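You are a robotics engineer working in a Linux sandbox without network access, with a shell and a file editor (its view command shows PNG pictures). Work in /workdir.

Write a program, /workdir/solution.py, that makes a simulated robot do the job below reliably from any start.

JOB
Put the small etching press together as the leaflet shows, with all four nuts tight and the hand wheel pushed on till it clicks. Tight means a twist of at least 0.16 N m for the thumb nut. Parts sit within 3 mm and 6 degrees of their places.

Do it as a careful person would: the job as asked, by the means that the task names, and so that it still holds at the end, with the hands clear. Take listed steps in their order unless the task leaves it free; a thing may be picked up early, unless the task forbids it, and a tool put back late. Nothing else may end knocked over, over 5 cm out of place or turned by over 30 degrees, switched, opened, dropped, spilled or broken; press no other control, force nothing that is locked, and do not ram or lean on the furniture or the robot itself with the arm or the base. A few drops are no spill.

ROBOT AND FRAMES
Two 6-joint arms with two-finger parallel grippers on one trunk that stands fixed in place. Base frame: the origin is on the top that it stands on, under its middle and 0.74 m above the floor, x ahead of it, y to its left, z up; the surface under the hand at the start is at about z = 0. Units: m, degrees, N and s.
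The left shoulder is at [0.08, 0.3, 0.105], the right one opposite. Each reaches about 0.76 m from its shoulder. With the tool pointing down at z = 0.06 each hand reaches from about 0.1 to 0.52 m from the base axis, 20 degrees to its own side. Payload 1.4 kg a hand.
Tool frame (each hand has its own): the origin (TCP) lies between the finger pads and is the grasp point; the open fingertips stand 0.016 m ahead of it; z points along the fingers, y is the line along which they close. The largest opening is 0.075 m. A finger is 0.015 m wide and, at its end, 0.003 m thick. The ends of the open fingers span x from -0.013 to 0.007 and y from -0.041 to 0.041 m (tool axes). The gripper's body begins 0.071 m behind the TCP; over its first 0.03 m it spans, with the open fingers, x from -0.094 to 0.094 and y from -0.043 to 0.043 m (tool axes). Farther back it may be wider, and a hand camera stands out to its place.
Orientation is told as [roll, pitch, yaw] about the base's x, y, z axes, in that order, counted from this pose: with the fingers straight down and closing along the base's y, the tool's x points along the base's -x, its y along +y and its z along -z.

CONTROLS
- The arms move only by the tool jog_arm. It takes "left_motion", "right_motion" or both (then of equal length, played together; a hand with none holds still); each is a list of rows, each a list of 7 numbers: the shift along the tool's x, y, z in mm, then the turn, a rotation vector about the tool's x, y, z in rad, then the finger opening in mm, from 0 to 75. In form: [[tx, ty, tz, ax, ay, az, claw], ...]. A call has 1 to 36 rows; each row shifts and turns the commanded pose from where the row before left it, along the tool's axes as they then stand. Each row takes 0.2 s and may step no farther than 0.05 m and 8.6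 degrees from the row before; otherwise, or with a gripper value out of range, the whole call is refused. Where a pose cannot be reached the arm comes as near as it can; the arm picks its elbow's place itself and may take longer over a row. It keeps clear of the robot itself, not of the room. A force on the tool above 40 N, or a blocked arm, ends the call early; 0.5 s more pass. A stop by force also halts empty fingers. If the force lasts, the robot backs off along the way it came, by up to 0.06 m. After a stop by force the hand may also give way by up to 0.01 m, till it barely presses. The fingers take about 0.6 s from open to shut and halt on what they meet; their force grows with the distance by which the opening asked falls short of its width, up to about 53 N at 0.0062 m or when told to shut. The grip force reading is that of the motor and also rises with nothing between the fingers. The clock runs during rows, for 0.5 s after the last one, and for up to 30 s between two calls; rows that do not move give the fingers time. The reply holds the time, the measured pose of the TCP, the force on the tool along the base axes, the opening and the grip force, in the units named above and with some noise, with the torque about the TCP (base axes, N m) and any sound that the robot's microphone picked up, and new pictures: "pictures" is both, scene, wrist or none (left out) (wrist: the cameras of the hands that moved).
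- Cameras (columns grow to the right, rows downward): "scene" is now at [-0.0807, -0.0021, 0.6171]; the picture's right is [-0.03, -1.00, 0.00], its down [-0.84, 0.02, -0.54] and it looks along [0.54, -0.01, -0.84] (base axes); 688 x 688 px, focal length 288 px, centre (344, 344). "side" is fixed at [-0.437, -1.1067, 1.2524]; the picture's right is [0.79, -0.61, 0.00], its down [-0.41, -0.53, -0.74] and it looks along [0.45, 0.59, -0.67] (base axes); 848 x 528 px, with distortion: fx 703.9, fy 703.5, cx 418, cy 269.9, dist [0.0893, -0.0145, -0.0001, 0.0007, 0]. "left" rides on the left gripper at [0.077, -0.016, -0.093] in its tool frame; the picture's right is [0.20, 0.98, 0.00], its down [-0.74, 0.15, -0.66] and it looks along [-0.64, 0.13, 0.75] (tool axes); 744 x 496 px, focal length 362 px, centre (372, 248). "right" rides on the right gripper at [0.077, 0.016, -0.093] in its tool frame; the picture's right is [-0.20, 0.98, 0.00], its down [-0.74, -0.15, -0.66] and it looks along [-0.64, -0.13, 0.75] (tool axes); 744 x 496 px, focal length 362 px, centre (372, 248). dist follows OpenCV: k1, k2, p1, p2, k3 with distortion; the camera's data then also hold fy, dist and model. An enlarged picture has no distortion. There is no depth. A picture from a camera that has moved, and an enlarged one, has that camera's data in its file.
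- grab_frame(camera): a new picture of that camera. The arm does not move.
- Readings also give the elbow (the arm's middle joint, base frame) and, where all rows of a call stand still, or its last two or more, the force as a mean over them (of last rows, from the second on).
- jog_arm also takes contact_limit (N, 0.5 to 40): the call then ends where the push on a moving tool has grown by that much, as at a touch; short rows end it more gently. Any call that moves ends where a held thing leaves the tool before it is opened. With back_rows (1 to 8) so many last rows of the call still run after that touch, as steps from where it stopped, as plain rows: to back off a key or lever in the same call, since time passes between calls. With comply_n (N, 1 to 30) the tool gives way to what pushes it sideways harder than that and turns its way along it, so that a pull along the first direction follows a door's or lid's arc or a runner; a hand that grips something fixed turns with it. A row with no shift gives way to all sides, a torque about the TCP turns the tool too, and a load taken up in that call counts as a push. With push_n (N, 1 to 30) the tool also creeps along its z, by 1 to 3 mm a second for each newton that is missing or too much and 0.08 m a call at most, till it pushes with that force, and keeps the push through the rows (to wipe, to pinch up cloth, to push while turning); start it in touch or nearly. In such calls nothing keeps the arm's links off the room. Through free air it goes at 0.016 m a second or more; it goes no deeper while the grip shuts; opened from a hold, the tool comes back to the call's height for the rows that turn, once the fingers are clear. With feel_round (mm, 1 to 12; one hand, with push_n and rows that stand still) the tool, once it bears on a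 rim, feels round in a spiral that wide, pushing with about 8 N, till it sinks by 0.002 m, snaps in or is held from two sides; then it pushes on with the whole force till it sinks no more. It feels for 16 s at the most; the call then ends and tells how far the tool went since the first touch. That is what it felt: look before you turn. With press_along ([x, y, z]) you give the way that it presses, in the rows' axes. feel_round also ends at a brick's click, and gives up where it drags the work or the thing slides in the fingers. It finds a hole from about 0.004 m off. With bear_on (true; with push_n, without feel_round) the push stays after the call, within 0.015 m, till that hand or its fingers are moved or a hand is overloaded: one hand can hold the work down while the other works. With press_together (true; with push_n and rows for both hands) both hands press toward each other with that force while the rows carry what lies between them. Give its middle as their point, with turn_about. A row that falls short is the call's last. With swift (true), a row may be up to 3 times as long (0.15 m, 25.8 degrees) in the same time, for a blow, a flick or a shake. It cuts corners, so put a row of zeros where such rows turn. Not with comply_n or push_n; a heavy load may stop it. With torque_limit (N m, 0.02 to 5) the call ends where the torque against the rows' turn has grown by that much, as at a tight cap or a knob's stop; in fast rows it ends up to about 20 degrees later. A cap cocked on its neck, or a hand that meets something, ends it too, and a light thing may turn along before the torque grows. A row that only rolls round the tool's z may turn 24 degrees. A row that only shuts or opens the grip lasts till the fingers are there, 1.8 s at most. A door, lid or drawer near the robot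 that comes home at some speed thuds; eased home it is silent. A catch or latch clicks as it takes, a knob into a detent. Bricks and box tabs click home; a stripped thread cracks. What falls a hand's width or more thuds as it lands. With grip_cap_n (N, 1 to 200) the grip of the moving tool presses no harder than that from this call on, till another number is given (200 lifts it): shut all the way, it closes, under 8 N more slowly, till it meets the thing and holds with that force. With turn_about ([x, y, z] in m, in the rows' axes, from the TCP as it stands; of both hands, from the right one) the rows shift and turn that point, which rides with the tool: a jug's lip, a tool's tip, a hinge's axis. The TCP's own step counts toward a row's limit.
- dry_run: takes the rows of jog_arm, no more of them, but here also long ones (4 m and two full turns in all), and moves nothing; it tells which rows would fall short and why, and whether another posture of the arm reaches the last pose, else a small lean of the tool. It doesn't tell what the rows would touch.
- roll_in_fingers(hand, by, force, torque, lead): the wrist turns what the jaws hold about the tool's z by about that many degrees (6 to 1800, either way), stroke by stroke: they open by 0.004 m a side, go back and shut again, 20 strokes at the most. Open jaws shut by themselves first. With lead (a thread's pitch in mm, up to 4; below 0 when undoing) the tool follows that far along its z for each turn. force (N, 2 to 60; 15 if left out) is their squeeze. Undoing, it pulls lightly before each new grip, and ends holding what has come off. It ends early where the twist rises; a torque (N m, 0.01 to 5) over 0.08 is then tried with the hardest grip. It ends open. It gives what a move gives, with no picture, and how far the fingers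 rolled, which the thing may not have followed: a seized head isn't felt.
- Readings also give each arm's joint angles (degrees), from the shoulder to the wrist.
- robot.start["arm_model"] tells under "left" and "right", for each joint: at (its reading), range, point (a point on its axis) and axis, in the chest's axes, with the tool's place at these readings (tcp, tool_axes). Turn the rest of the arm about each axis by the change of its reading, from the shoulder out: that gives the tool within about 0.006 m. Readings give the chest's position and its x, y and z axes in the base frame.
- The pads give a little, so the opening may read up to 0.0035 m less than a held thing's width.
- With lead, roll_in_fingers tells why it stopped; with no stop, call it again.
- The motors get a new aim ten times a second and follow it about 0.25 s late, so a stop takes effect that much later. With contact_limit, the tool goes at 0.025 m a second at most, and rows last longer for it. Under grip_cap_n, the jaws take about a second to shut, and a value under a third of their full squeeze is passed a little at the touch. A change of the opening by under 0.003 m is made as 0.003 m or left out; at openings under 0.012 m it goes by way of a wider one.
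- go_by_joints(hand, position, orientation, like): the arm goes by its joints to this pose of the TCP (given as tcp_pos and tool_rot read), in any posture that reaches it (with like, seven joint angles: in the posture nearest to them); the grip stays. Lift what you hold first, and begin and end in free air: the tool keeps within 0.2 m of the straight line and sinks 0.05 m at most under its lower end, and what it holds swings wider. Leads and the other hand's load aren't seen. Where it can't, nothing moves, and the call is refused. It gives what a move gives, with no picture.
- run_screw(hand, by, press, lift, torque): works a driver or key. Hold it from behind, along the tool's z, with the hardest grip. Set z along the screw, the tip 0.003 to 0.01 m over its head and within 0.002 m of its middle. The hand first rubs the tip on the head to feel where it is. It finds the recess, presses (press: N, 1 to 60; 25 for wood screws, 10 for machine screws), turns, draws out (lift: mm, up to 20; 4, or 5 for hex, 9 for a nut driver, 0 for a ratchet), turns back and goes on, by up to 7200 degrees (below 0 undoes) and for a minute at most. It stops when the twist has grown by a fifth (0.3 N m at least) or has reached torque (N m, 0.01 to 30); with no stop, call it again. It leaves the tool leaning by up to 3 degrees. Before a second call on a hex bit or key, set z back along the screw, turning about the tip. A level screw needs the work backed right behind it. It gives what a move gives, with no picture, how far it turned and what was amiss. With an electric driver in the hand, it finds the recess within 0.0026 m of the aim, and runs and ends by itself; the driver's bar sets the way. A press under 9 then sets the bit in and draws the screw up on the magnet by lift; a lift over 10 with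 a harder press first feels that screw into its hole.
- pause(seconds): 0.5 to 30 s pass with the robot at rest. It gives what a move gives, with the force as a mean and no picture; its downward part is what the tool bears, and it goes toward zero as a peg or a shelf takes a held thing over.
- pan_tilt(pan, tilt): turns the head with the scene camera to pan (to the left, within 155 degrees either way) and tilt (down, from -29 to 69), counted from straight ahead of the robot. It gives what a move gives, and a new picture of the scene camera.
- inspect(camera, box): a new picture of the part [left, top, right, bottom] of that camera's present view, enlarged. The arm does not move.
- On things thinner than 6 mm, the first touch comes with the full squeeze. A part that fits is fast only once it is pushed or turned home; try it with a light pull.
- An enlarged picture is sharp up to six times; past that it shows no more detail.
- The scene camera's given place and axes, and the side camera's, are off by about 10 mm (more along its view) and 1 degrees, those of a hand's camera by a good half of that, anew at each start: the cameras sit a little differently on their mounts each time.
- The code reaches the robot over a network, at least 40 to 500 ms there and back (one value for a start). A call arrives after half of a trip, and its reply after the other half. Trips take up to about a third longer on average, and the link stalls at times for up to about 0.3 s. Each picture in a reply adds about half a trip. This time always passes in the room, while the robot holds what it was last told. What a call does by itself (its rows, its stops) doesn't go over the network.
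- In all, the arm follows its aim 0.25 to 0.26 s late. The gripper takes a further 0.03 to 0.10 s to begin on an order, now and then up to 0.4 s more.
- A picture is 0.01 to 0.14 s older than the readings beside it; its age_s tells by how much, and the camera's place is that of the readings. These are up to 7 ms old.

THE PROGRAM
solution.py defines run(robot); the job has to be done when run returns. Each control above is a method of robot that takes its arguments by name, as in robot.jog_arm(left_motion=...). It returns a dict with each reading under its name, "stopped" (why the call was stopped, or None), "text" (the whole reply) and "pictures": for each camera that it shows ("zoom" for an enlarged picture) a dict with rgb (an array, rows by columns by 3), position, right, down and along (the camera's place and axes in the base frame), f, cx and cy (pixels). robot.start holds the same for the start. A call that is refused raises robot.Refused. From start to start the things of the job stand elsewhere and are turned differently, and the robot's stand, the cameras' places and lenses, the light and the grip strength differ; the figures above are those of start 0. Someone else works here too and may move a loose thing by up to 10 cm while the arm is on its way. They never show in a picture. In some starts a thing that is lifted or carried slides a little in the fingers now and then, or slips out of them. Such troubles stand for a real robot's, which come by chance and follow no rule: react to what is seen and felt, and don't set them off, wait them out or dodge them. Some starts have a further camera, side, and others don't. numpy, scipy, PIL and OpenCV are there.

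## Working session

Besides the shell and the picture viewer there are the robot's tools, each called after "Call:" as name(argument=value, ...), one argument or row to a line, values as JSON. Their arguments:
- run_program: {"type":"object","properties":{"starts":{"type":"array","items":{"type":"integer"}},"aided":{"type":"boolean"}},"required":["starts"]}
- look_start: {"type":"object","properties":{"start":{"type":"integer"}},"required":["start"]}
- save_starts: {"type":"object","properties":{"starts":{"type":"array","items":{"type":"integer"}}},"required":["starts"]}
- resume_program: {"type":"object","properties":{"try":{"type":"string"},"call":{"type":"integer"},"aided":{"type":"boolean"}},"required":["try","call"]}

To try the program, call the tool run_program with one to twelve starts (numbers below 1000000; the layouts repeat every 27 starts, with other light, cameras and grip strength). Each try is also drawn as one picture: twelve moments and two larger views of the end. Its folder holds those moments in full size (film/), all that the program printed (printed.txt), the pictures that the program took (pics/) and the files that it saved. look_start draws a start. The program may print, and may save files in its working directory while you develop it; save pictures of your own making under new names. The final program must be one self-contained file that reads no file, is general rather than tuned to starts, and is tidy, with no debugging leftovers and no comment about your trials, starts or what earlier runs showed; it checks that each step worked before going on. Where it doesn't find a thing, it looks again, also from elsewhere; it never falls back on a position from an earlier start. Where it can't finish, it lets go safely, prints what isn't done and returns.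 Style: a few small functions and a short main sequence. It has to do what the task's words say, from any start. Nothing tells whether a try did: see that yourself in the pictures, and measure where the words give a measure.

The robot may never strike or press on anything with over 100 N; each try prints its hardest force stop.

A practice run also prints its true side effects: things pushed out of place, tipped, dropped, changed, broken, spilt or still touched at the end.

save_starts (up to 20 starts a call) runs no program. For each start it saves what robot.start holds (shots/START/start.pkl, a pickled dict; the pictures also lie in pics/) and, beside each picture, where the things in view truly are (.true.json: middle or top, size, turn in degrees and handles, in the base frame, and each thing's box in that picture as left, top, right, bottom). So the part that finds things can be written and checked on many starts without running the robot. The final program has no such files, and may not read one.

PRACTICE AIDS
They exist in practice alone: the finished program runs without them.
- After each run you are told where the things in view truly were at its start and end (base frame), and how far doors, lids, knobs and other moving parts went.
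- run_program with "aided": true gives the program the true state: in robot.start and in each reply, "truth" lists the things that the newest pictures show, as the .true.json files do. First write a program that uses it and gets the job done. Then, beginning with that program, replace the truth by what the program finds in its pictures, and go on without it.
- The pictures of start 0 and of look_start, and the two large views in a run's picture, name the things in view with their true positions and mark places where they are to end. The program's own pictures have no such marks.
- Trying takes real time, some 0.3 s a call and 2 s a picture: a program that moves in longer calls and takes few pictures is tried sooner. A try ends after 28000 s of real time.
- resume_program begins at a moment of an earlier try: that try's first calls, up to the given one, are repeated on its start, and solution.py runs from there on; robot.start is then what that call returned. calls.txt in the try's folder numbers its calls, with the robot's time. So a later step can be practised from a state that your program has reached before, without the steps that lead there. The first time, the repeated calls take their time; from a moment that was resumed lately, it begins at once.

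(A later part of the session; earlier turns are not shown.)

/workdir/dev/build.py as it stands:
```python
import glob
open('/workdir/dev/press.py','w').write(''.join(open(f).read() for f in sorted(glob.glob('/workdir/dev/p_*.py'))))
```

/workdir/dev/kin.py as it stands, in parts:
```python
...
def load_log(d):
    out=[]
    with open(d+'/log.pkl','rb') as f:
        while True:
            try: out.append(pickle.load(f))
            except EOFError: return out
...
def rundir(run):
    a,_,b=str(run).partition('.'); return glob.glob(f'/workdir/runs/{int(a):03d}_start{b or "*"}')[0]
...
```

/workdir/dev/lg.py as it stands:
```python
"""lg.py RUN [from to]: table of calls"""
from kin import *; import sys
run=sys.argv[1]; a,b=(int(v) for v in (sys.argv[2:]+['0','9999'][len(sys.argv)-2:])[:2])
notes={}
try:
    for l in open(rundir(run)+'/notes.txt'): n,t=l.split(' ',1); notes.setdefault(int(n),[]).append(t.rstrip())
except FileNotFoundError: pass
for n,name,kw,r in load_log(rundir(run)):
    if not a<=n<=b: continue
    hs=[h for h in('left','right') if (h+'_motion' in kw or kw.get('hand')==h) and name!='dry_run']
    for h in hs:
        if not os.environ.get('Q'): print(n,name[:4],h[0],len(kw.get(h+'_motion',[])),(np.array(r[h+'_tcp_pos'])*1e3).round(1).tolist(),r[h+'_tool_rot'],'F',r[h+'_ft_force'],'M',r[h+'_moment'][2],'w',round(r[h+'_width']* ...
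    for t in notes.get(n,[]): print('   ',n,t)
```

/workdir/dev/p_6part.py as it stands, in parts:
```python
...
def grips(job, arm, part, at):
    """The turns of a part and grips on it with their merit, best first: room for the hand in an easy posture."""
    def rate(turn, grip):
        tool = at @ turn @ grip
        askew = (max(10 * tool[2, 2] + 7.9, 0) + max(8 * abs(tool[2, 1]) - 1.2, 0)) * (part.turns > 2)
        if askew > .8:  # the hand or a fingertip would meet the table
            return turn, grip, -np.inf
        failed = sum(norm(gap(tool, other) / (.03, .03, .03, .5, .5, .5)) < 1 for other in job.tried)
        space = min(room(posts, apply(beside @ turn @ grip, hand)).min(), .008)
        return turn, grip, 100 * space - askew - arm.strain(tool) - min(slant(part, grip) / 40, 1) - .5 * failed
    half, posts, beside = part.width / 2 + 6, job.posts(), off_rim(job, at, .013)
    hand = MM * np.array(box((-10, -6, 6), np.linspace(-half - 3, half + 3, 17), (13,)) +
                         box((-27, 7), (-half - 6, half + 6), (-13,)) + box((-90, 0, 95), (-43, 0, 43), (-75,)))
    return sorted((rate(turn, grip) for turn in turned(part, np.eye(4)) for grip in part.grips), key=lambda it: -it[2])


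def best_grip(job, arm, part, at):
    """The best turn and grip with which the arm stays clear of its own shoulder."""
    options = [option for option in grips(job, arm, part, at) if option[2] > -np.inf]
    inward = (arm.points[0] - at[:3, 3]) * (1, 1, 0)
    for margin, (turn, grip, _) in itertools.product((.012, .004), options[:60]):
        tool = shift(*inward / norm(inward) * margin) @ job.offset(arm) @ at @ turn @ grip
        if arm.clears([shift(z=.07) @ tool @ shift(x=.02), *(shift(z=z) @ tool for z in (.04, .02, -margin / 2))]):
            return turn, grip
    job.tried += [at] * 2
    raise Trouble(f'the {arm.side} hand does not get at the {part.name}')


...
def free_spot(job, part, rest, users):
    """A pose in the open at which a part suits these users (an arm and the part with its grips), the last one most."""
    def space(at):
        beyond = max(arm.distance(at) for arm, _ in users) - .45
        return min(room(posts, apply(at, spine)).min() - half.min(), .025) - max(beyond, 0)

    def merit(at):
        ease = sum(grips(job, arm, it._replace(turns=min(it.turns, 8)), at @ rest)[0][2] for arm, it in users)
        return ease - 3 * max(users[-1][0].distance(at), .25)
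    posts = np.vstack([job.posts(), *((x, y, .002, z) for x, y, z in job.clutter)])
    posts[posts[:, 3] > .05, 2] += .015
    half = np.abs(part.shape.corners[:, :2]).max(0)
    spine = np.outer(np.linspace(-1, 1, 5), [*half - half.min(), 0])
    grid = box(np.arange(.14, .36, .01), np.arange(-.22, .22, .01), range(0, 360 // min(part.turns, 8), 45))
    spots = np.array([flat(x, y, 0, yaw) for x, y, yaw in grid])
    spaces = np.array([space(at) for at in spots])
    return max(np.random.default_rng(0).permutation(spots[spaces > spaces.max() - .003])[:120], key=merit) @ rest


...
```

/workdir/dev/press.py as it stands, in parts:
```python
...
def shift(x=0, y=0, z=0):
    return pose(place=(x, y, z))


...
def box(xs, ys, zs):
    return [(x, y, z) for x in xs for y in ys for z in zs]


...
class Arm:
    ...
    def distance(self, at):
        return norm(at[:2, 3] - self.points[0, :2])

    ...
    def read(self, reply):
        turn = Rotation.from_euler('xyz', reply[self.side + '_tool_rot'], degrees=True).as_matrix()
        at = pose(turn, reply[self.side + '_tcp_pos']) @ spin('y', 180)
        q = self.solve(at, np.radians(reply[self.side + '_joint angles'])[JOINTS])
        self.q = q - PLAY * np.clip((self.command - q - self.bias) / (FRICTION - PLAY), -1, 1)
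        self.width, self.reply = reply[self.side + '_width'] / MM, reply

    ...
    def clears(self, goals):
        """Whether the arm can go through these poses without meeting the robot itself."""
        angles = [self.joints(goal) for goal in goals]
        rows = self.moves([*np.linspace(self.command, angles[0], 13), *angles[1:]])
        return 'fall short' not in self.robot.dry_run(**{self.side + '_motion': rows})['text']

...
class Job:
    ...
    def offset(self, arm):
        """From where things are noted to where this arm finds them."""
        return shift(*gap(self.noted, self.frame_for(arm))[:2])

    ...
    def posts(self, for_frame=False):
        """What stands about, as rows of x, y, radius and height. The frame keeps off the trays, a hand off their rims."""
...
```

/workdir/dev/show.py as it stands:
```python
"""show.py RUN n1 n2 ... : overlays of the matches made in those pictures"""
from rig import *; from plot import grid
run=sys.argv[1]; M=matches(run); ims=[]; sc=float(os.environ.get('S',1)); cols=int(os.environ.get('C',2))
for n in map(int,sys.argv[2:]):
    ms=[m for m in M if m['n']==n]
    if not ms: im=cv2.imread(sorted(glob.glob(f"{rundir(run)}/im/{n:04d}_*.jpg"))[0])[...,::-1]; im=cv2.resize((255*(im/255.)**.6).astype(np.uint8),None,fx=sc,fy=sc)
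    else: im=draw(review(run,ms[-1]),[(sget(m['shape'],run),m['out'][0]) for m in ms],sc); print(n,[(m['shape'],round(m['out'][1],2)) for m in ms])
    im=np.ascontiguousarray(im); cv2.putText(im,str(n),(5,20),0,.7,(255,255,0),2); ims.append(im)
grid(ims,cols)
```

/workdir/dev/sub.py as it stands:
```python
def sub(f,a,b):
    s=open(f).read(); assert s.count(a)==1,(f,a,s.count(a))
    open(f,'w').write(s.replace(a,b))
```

```bash
cd /workdir/dev; J=1 python3 lg.py 39.0 389 393 | cut -c1-330; J=1 python3 lg.py 39.1 180 187 | grep -v match | cut -c1-260; S=.8 C=2 python3 show.py 39.0 315 386 >/dev/null; cp /tmp/m.png /tmp/m1.png; S=.8 C=2 python3 show.py 39.1 133 183 > /dev/null; python3 - <<'E'
import cv2,numpy as np
from kin import *
cv2.imwrite('/tmp/m.png',np.vstack([cv2.imread('/tmp/m1.png'),cv2.imread('/tmp/m.png')]))
for n,name,kw,r in load_log(rundir('39.0')):
    if n in(139,140,141,351,352,353): print(n,name,[(t['name'],t.get('tilt')) for t in r.get('truth') or []])
E
```

```text
    389 match thumb nut 0.89 moved [-0.9 -0.1 0.5 | -0.1 0.4 -0.1]
    389 HELD [-0.9 -0.6 -0.3 | 0.6 -6.8 6.0]
    389 PUT [148.2 -172.3 0.0 | 0.0 0.0 135.0]
390 jog_ r 7 [131.6, -142.3, 143.3] [5.4, -17.5, -38.9] F [-1.3, 0.1, -5.1] M -0.09 w 20.4 53 ('q', [69.7, -24.1, 118.2, 86.2, 108.3, 107.7])  
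    390    follow miss [-1.5 -2.8 1.2 | 0.0 -0.0 -0.5] dq [ 0.2  -0.6   0.07  0.74 -0.    0.76] bias [ 0.1 -0.1 -0.3  0.3 -0.  -0.1]
391 jog_ r 36 [139.1, -162.0, 132.6] [-6.2, 26.3, 135.4] F [1.5, -0.4, 2.7] M -0.14 w 20.4 53 ('q', [93.8, -9.7, 121.0, 84.9, 111.9, -39.9])  
392 jog_ r 2 [139.4, -159.5, 132.3] [-4.7, 26.8, 139.1] F [-0.5, 0.7, 3.5] M -0.09 w 20.4 53 ('q', [94.4, -9.5, 121.0, 84.9, 112.0, -42.7])  
    392    follow miss [0.9 1.8 -2.5 | -0.4 -0.1 0.3] dq [-0.13  0.66  0.2  -0.61  0.23 -0.39] bias [ 0.2 -0.5 -0.4  0.6 -0.1  0.1]
393 jog_ r 7 [138.5, -163.7, 45.9] [5.8, 33.2, 139.6] F [-0.5, 1.4, 3.0] M 0.1 w 20.4 53 ('q', [91.9, 8.0, 129.6, 70.2, 109.6, -41.1])  ["right hand out of reach, approached as far as the arm can: row 6 (row 6: the arm would meet the robot's body; short by 0.008 m and 1.0 degrees)"]
    393    follow miss [0.7 -0.7 12.6 | 1.0 0.3 0.3] dq [-0.13 -3.08 -0.61  2.48  0.03 -0.57] bias [0. 0. 0. 0. 0. 0.]
    393 TROUBLE the right arm was stopped (out of reach)
180 go_b r 0 [204.9, -236.4, 142.5] [5.8, -36.8, 82.7] F [0.8, -1.9, -3.8] M 0.08 w 34.4 0 ('q', [-0.7, -25.6, 122.0, 85.8, 52.8, -86.1])  
181 jog_ r 17 [214.9, -242.0, 138.8] [-11.0, 23.4, 86.5] F [-1.5, -6.8, -3.6] M 0.09 w 34.4 0 ('q', [51.8, -9.7, 118.5, 84.5, 112.2, -34.4])  
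    181    follow miss [2.8 2.5 -2.9 | 0.4 -0.0 -0.1] dq [-0.34  0.54  0.02 -1.06 -0.17 -0.34] bias [ 0.3 -0.2 -0.  -0.1  0.2  0.5]
182 jog_ r 4 [212.4, -243.0, 109.2] [-1.1, 34.2, 85.7] F [-4.0, -3.1, -1.8] M 0.13 w 34.4 0 ('q', [49.5, 4.6, 117.8, 85.7, 110.3, -31.3])  
    182    follow miss [1.3 0.9 1.3 | 0.1 -0.5 -0.2] dq [-0.06  0.01 -0.43  0.11  0.17  0.29] bias [ 0.3 -0.2 -0.  -0.2  0.1  0.3]
    183 SIZE thumb nut [227.7 -223.9 8.6 | 69.7 -66.7 72.4] tilt 88 slant 0
184 jog_ r 5 [217.4, -232.1, 85.1] [-0.5, 37.4, 89.5] F [1.2, -0.4, 3.1] M 0.0 w 34.4 0 ('q', [52.4, 10.6, 119.1, 81.3, 111.9, -31.1])  
    184    follow miss [-0.8 1.0 -0.2 | -0.2 -0.0 0.5] dq [ 0.51  0.07  0.1  -0.01  0.11  0.1 ] bias [-0.  -0.2 -0.1 -0.2 -0.   0.3]
185 jog_ r 4 [217.3, -236.2, 49.7] [-0.4, 37.5, 88.4] F [-0.4, 1.8, 3.6] M -0.03 w 34.4 0 ('q', [51.3, 14.6, 123.6, 73.2, 111.8, -31.0])  
    185    follow miss [-0.7 -2.9 -0.4 | -0.3 0.0 -0.5] dq [-0.38 -0.04  0.4  -0.03  0.11  0.22] bias [-0.  -0.2 -0.3 -0.2 -0.   0.3]
    186 STEER [-4.5 1.0 5.6 | 0.0 0.6 -0.1]
187 jog_ r 10 [217.8, -230.6, 43.3] [-0.4, 36.8, 88.4] F [3.3, -0.6, 3.4] M -0.03 w 34.4 0 ('q', [51.8, 15.8, 123.2, 71.9, 111.3, -30.8])  
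    187    follow miss [0.0 0.5 -0.9 | 0.1 0.1 -0.4] dq [-0.15  0.26 -0.19 -0.06 -0.25  0.18] bias [ 0.1 -0.3 -0.2 -0.1  0.1  0.2]Traceback (most recent call last):
  File "/workdir/dev/show.py", line 6, in <module>
    if not ms: im=cv2.imread(sorted(glob.glob(f"{rundir(run)}/im/{n:04d}_*.jpg"))[0])[...,::-1]; im=cv2.resize((255*(im/255.)**.6).astype(np.uint8),None,fx=sc,fy=sc)
                             ~~~~~~~~~~~~~~~~~~~~~~~~~~~~~~~~~~~~~~~~~~~~~~~~~~~~^^^
IndexError: list index out of range
Traceback (most recent call last):
  File "<stdin>", line 3, in <module>
ValueError: all the input array dimensions except for the concatenation axis must match exactly, but along dimension 1, the array at index 0 has size 1750 and the array at index 1 has size 1190
```

View /tmp/m.png

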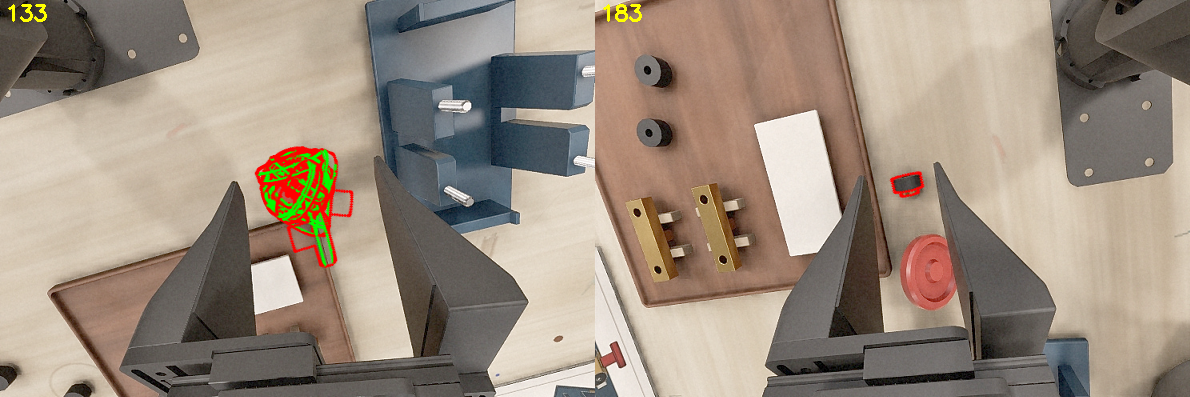

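```bash
cd /workdir/dev; python3 - <<'E'
from sub import sub
f='p_6part.py'
sub(f,"""                         box((-27, 7), (-half - 6, half + 6), (-13,)) + box((-90, 0, 95), (-43, 0, 43), (-75,)))
""","""                         box((-27, 7), (-half - 6, half + 6), (-13,)) + box((-55, 7), (-half - 6, half + 6), (-44,)) +
                         box((-90, -45, 0, 50, 95), (-43, 0, 43), (-75,)))
""")
sub(f,'''def best_grip(job, arm, part, at):
    """The best turn and grip with which the arm stays clear of its own shoulder."""
''','''def gets_at(job, arm, tool, margin=.012):
    """Whether the hand can come down to a noted pose without meeting the robot, even a little nearer its shoulder."""
    inward = (arm.points[0] - tool[:3, 3]) * (1, 1, 0)
    tool = shift(*inward / norm(inward) * margin) @ job.offset(arm) @ tool
    return arm.clears([shift(z=.07) @ tool @ shift(x=.02), *(shift(z=z) @ tool for z in (.04, .02, -margin / 2))])


def best_grip(job, arm, part, at):
''')
sub(f,"""    inward = (arm.points[0] - at[:3, 3]) * (1, 1, 0)
    for margin, (turn, grip, _) in itertools.product((.012, .004), options[:60]):
        tool = shift(*inward / norm(inward) * margin) @ job.offset(arm) @ at @ turn @ grip
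        if arm.clears([shift(z=.07) @ tool @ shift(x=.02), *(shift(z=z) @ tool for z in (.04, .02, -margin / 2))]):
""","""    for margin, (turn, grip, _) in itertools.product((.012, .004), options[:60]):
        if gets_at(job, arm, at @ turn @ grip, margin):
""")
s=open(f).read(); a=s.index('    def merit(at):'); b=s.index("    posts = np.vstack([job.posts()")
s=s[:a]+'''    def plan(at):
        choices = [(arm, *grips(job, arm, it._replace(turns=min(it.turns, 8)), at)[0]) for arm, it in users]
        merit = sum(choice[3] for choice in choices) - 3 * abs(users[-1][0].distance(at) - .23)
        return merit, at, [(arm, at @ turn @ grip) for arm, turn, grip, _ in choices]
'''+s[b:]
open(f,'w').write(s)
sub(f,"np.arange(-.22, .22, .01)","np.arange(-.42, .42, .01)")
sub(f,"""    return max(np.random.default_rng(0).permutation(spots[spaces > spaces.max() - .003])[:120], key=merit) @ rest
""","""    spots = np.random.default_rng(0).permutation(spots[spaces > spaces.max() - .003])[:160]
    plans = sorted((plan(at @ rest) for at in spots), key=lambda it: -it[0])
    return next((at for _, at, tools in plans[:40] if all(gets_at(job, *tool) for tool in tools)), plans[0][1])
""")
E
python3 build.py; python3 - <<'E'
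from kin import *
for n,name,kw,r in load_log(rundir('39.0')):
    if n in(139,140,141,351,352,353): print(n,name,[(t['name'],t.get('tilt')) for t in r.get('truth') or []])
E
S=.8 C=2 python3 show.py 39.0 126 315 >/dev/null; python3 lg.py 39.0 126 131 | cut -c1-200
```

```text
139 inspect []
140 inspect []
141 inspect []
351 inspect [('press frame', 0), ('lower roller', 90), ('bed plate', 0), ('felt pad', 0), ('top roller', 90), ('bearing bar', 0), ('bearing bar', 0), ('thumb nut', 0), ('thumb nut', 90), ('thumb nut', 0), ('thumb nut', 29), ('hand wheel', 0), ('roller tray', 0), ('gift tray', 0)]
352 inspect [('press frame', 0), ('lower roller', 90), ('bed plate', 0), ('felt pad', 0), ('top roller', 90), ('bearing bar', 0), ('bearing bar', 0), ('thumb nut', 0), ('thumb nut', 90), ('thumb nut', 0), ('thumb nut', 29), ('hand wheel', 0), ('roller tray', 0), ('gift tray', 0)]
353 inspect [('press frame', 0), ('lower roller', 90), ('bed plate', 0), ('felt pad', 0), ('top roller', 90), ('bearing bar', 0), ('bearing bar', 0), ('thumb nut', 0), ('thumb nut', 90), ('thumb nut', 0), ('thumb nut', 29), ('hand wheel', 0), ('roller tray', 0), ('gift tray', 0)]
    126 match thumb nut 0.91 moved [0.2 0.2 -1.0 | 0.1 0.0 -0.2]
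    126 HELD [-3.2 0.2 3.8 | -0.6 0.3 0.1]
127 jog_ r 7 [196.8, -148.4, 143.1] [10.9, 20.1, 0.7] F [0.8, 1.0, -4.4] M 0.11 w 20.0 53   
    127    follow miss [0.7 -0.7 1.5 | 0.2 0.3 -0.3] dq [-0.46  0.1  -0.3   0.4  -0.25 -0.22] bias [ 0.3 -0.3 -0.1  0.   0.1  0.2]
128 jog_ r 17 [342.9, -447.4, 149.0] [1.6, -39.1, -30.4] F [5.8, -0.8, 4.2] M 0.0 w 20.0 53   
    128    follow miss [-0.6 0.5 2.1 | -0.0 0.1 0.1] dq [ 0.06 -0.07 -0.48  0.67  0.04 -0.07] bias [ 0.2 -0.3  0.1 -0.4  0.1  0.2]
129 jog_ r 8 [341.4, -446.7, 30.0] [1.5, -38.7, -30.2] F [-1.3, -1.5, 4.7] M 0.03 w 20.0 53   
    129    follow miss [-3.2 0.7 -2.0 | 0.0 0.5 0.1] dq [-0.09 -0.21  0.49  0.15  0.06 -0.28] bias [ 0.2 -0.2 -0.2 -0.5  0.1  0.2]
130 jog_ r 2 [343.0, -446.8, 30.8] [1.6, -39.1, -30.2] F [-0.1, -1.7, -0.6] M 0.07 w 20.0 53   
131 jog_ r 2 [343.2, -446.3, 30.8] [1.7, -39.1, -30.1] F [-0.7, 0.0, 0.3] M 0.06 w 20.0 53   
```

View /tmp/m.png

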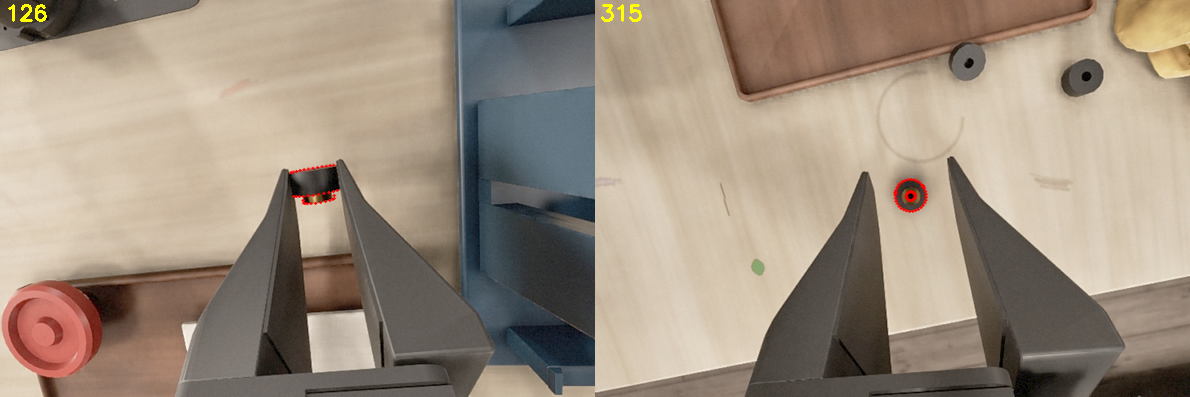

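```bash
cd /workdir; ls; ls dev | head -100; wc -l dev/p_*.py
```

```text
dev
keep
pics
runs
shots
solution.py
start0
__pycache__
a1.py
bfit.py
build.py
c1.py
cl.py
crop.py
d1.py
d2.py
dr.py
drop1.py
f1.pkl
f1.py
f2.pkl
f2.py
f3.py
f4.py
fd.py
final.py
flip1.py
fm.py
fm2.py
full.py
hs.py
inj.py
k1.py
k2.py
k3.py
kin.py
lay.py
lay2.py
lg.py
lv.py
ly.py
mir.py
mot.py
mv.py
nuty.py
odd.py
off.py
old26
old28
old32
old33
old34
old37
old38
ov.py
ov2.py
ov3.py
ov4.py
ov5.py
p_1geo.py
p_2vis.py
p_3arm.py
p_4find.py
p_5job.py
p_6part.py
p_7nut.py
p_8wheel.py
p_9main.py
pfit.py
pl1.py
plot.py
press.py
rig.py
rm1.py
rm2.py
rm3.py
s1.py
s2.py
show.py
slid.py
sol_full26.py
sub.py
sv.py
sv1.py
sv2.py
sv3.py
sv4.py
sv5.py
sv6.py
sv7.py
sv8.py
t1.py
tr1.py
tr2.py
tr3.py
tr4.py
tt.py
tv.py
v1.py
vis.py
w1.py
w2.py
w3.py
w4.py
ws.py
zm.py
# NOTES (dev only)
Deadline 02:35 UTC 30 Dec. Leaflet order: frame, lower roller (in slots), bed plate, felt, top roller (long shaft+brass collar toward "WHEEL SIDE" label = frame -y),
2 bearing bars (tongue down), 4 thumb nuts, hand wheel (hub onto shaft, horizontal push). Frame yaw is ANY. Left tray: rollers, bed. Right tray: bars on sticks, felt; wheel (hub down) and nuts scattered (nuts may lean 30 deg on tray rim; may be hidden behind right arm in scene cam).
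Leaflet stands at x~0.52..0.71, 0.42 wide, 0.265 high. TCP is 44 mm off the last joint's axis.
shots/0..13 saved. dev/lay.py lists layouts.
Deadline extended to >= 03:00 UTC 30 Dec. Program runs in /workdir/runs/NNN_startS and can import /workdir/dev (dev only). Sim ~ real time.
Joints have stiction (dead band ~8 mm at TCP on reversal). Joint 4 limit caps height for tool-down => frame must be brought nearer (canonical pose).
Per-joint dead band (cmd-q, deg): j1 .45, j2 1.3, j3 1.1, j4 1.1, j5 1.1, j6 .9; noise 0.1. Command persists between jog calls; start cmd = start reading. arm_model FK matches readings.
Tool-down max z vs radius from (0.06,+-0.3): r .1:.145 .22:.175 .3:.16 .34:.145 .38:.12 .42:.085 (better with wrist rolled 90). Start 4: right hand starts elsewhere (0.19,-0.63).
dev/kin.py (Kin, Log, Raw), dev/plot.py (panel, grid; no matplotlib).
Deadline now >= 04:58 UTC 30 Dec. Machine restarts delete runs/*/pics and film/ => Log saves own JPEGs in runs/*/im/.
Wrist cam: fingers enter from picture bottom, tips near (283,225)/(510,187) right cam at 75 mm; camera is a ~25mm cube on a stalk. Pole base near (0.04,0).
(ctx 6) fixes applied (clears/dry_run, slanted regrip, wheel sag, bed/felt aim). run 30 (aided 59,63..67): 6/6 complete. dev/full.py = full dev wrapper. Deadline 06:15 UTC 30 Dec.
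(ctx 6) dev/final.py OUT = clean file; odd.py/slid.py/ov.py tools. drag limited to x>.15 (pole). Part.aim added.
run 31 = own drop tests (nuts flip 1/3, wheel 1/2; not handled). run 32 = injected drops (dev/inj.py)
(ctx 7) felt aim 0,.3; acceptance vs true seat; held-up guard; adrift both arms. run 33 = first unaided (logged) on 14..20
run 33 crashed (wrapper bug), layouts 14-19 used. Layouts 15,16: fittings tray blocks the centre => need station y~.105 + left arm for everything
share_out/free_spot/clutter/grips list written. run 34 = aided 41,42,43,46(forced mirror via dev/mir.py),69,70
(ctx 8) run 34: 43 bed shifted by relay put-down (arms' frames differ 20 mm) -> per-arm drift; 41 frame too near pole for wheel hover
per-arm offset, station .21, well_held applied. run 36 = unaided logged on 20..25
run 36 = short check; run 37 = unaided logged 20..25
run 37: 5/6 (23: 4th nut fell on the bed)
(ctx 9) old37/ = before fixes; applied tray model, camera height from frame, swept fingers, wide grip rejected, regrip after trouble
run 38 = CLEAN (fallback valid): 26 ok, 50 failed (wheel near right shoulder, out of reach)
(ctx 9) TODO tipped round parts: more lying hypotheses, steep grips (55,143), put_down via side, size_up loop, far arm after 2 failures
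run 39 = dev/flip1.py aided (0,1): tipped handling first test
  221 dev/p_1geo.py
  124 dev/p_2vis.py
  286 dev/p_3arm.py
  140 dev/p_4find.py
  205 dev/p_5job.py
  289 dev/p_6part.py
   58 dev/p_7nut.py
   52 dev/p_8wheel.py
  146 dev/p_9main.py
 1521 total
```

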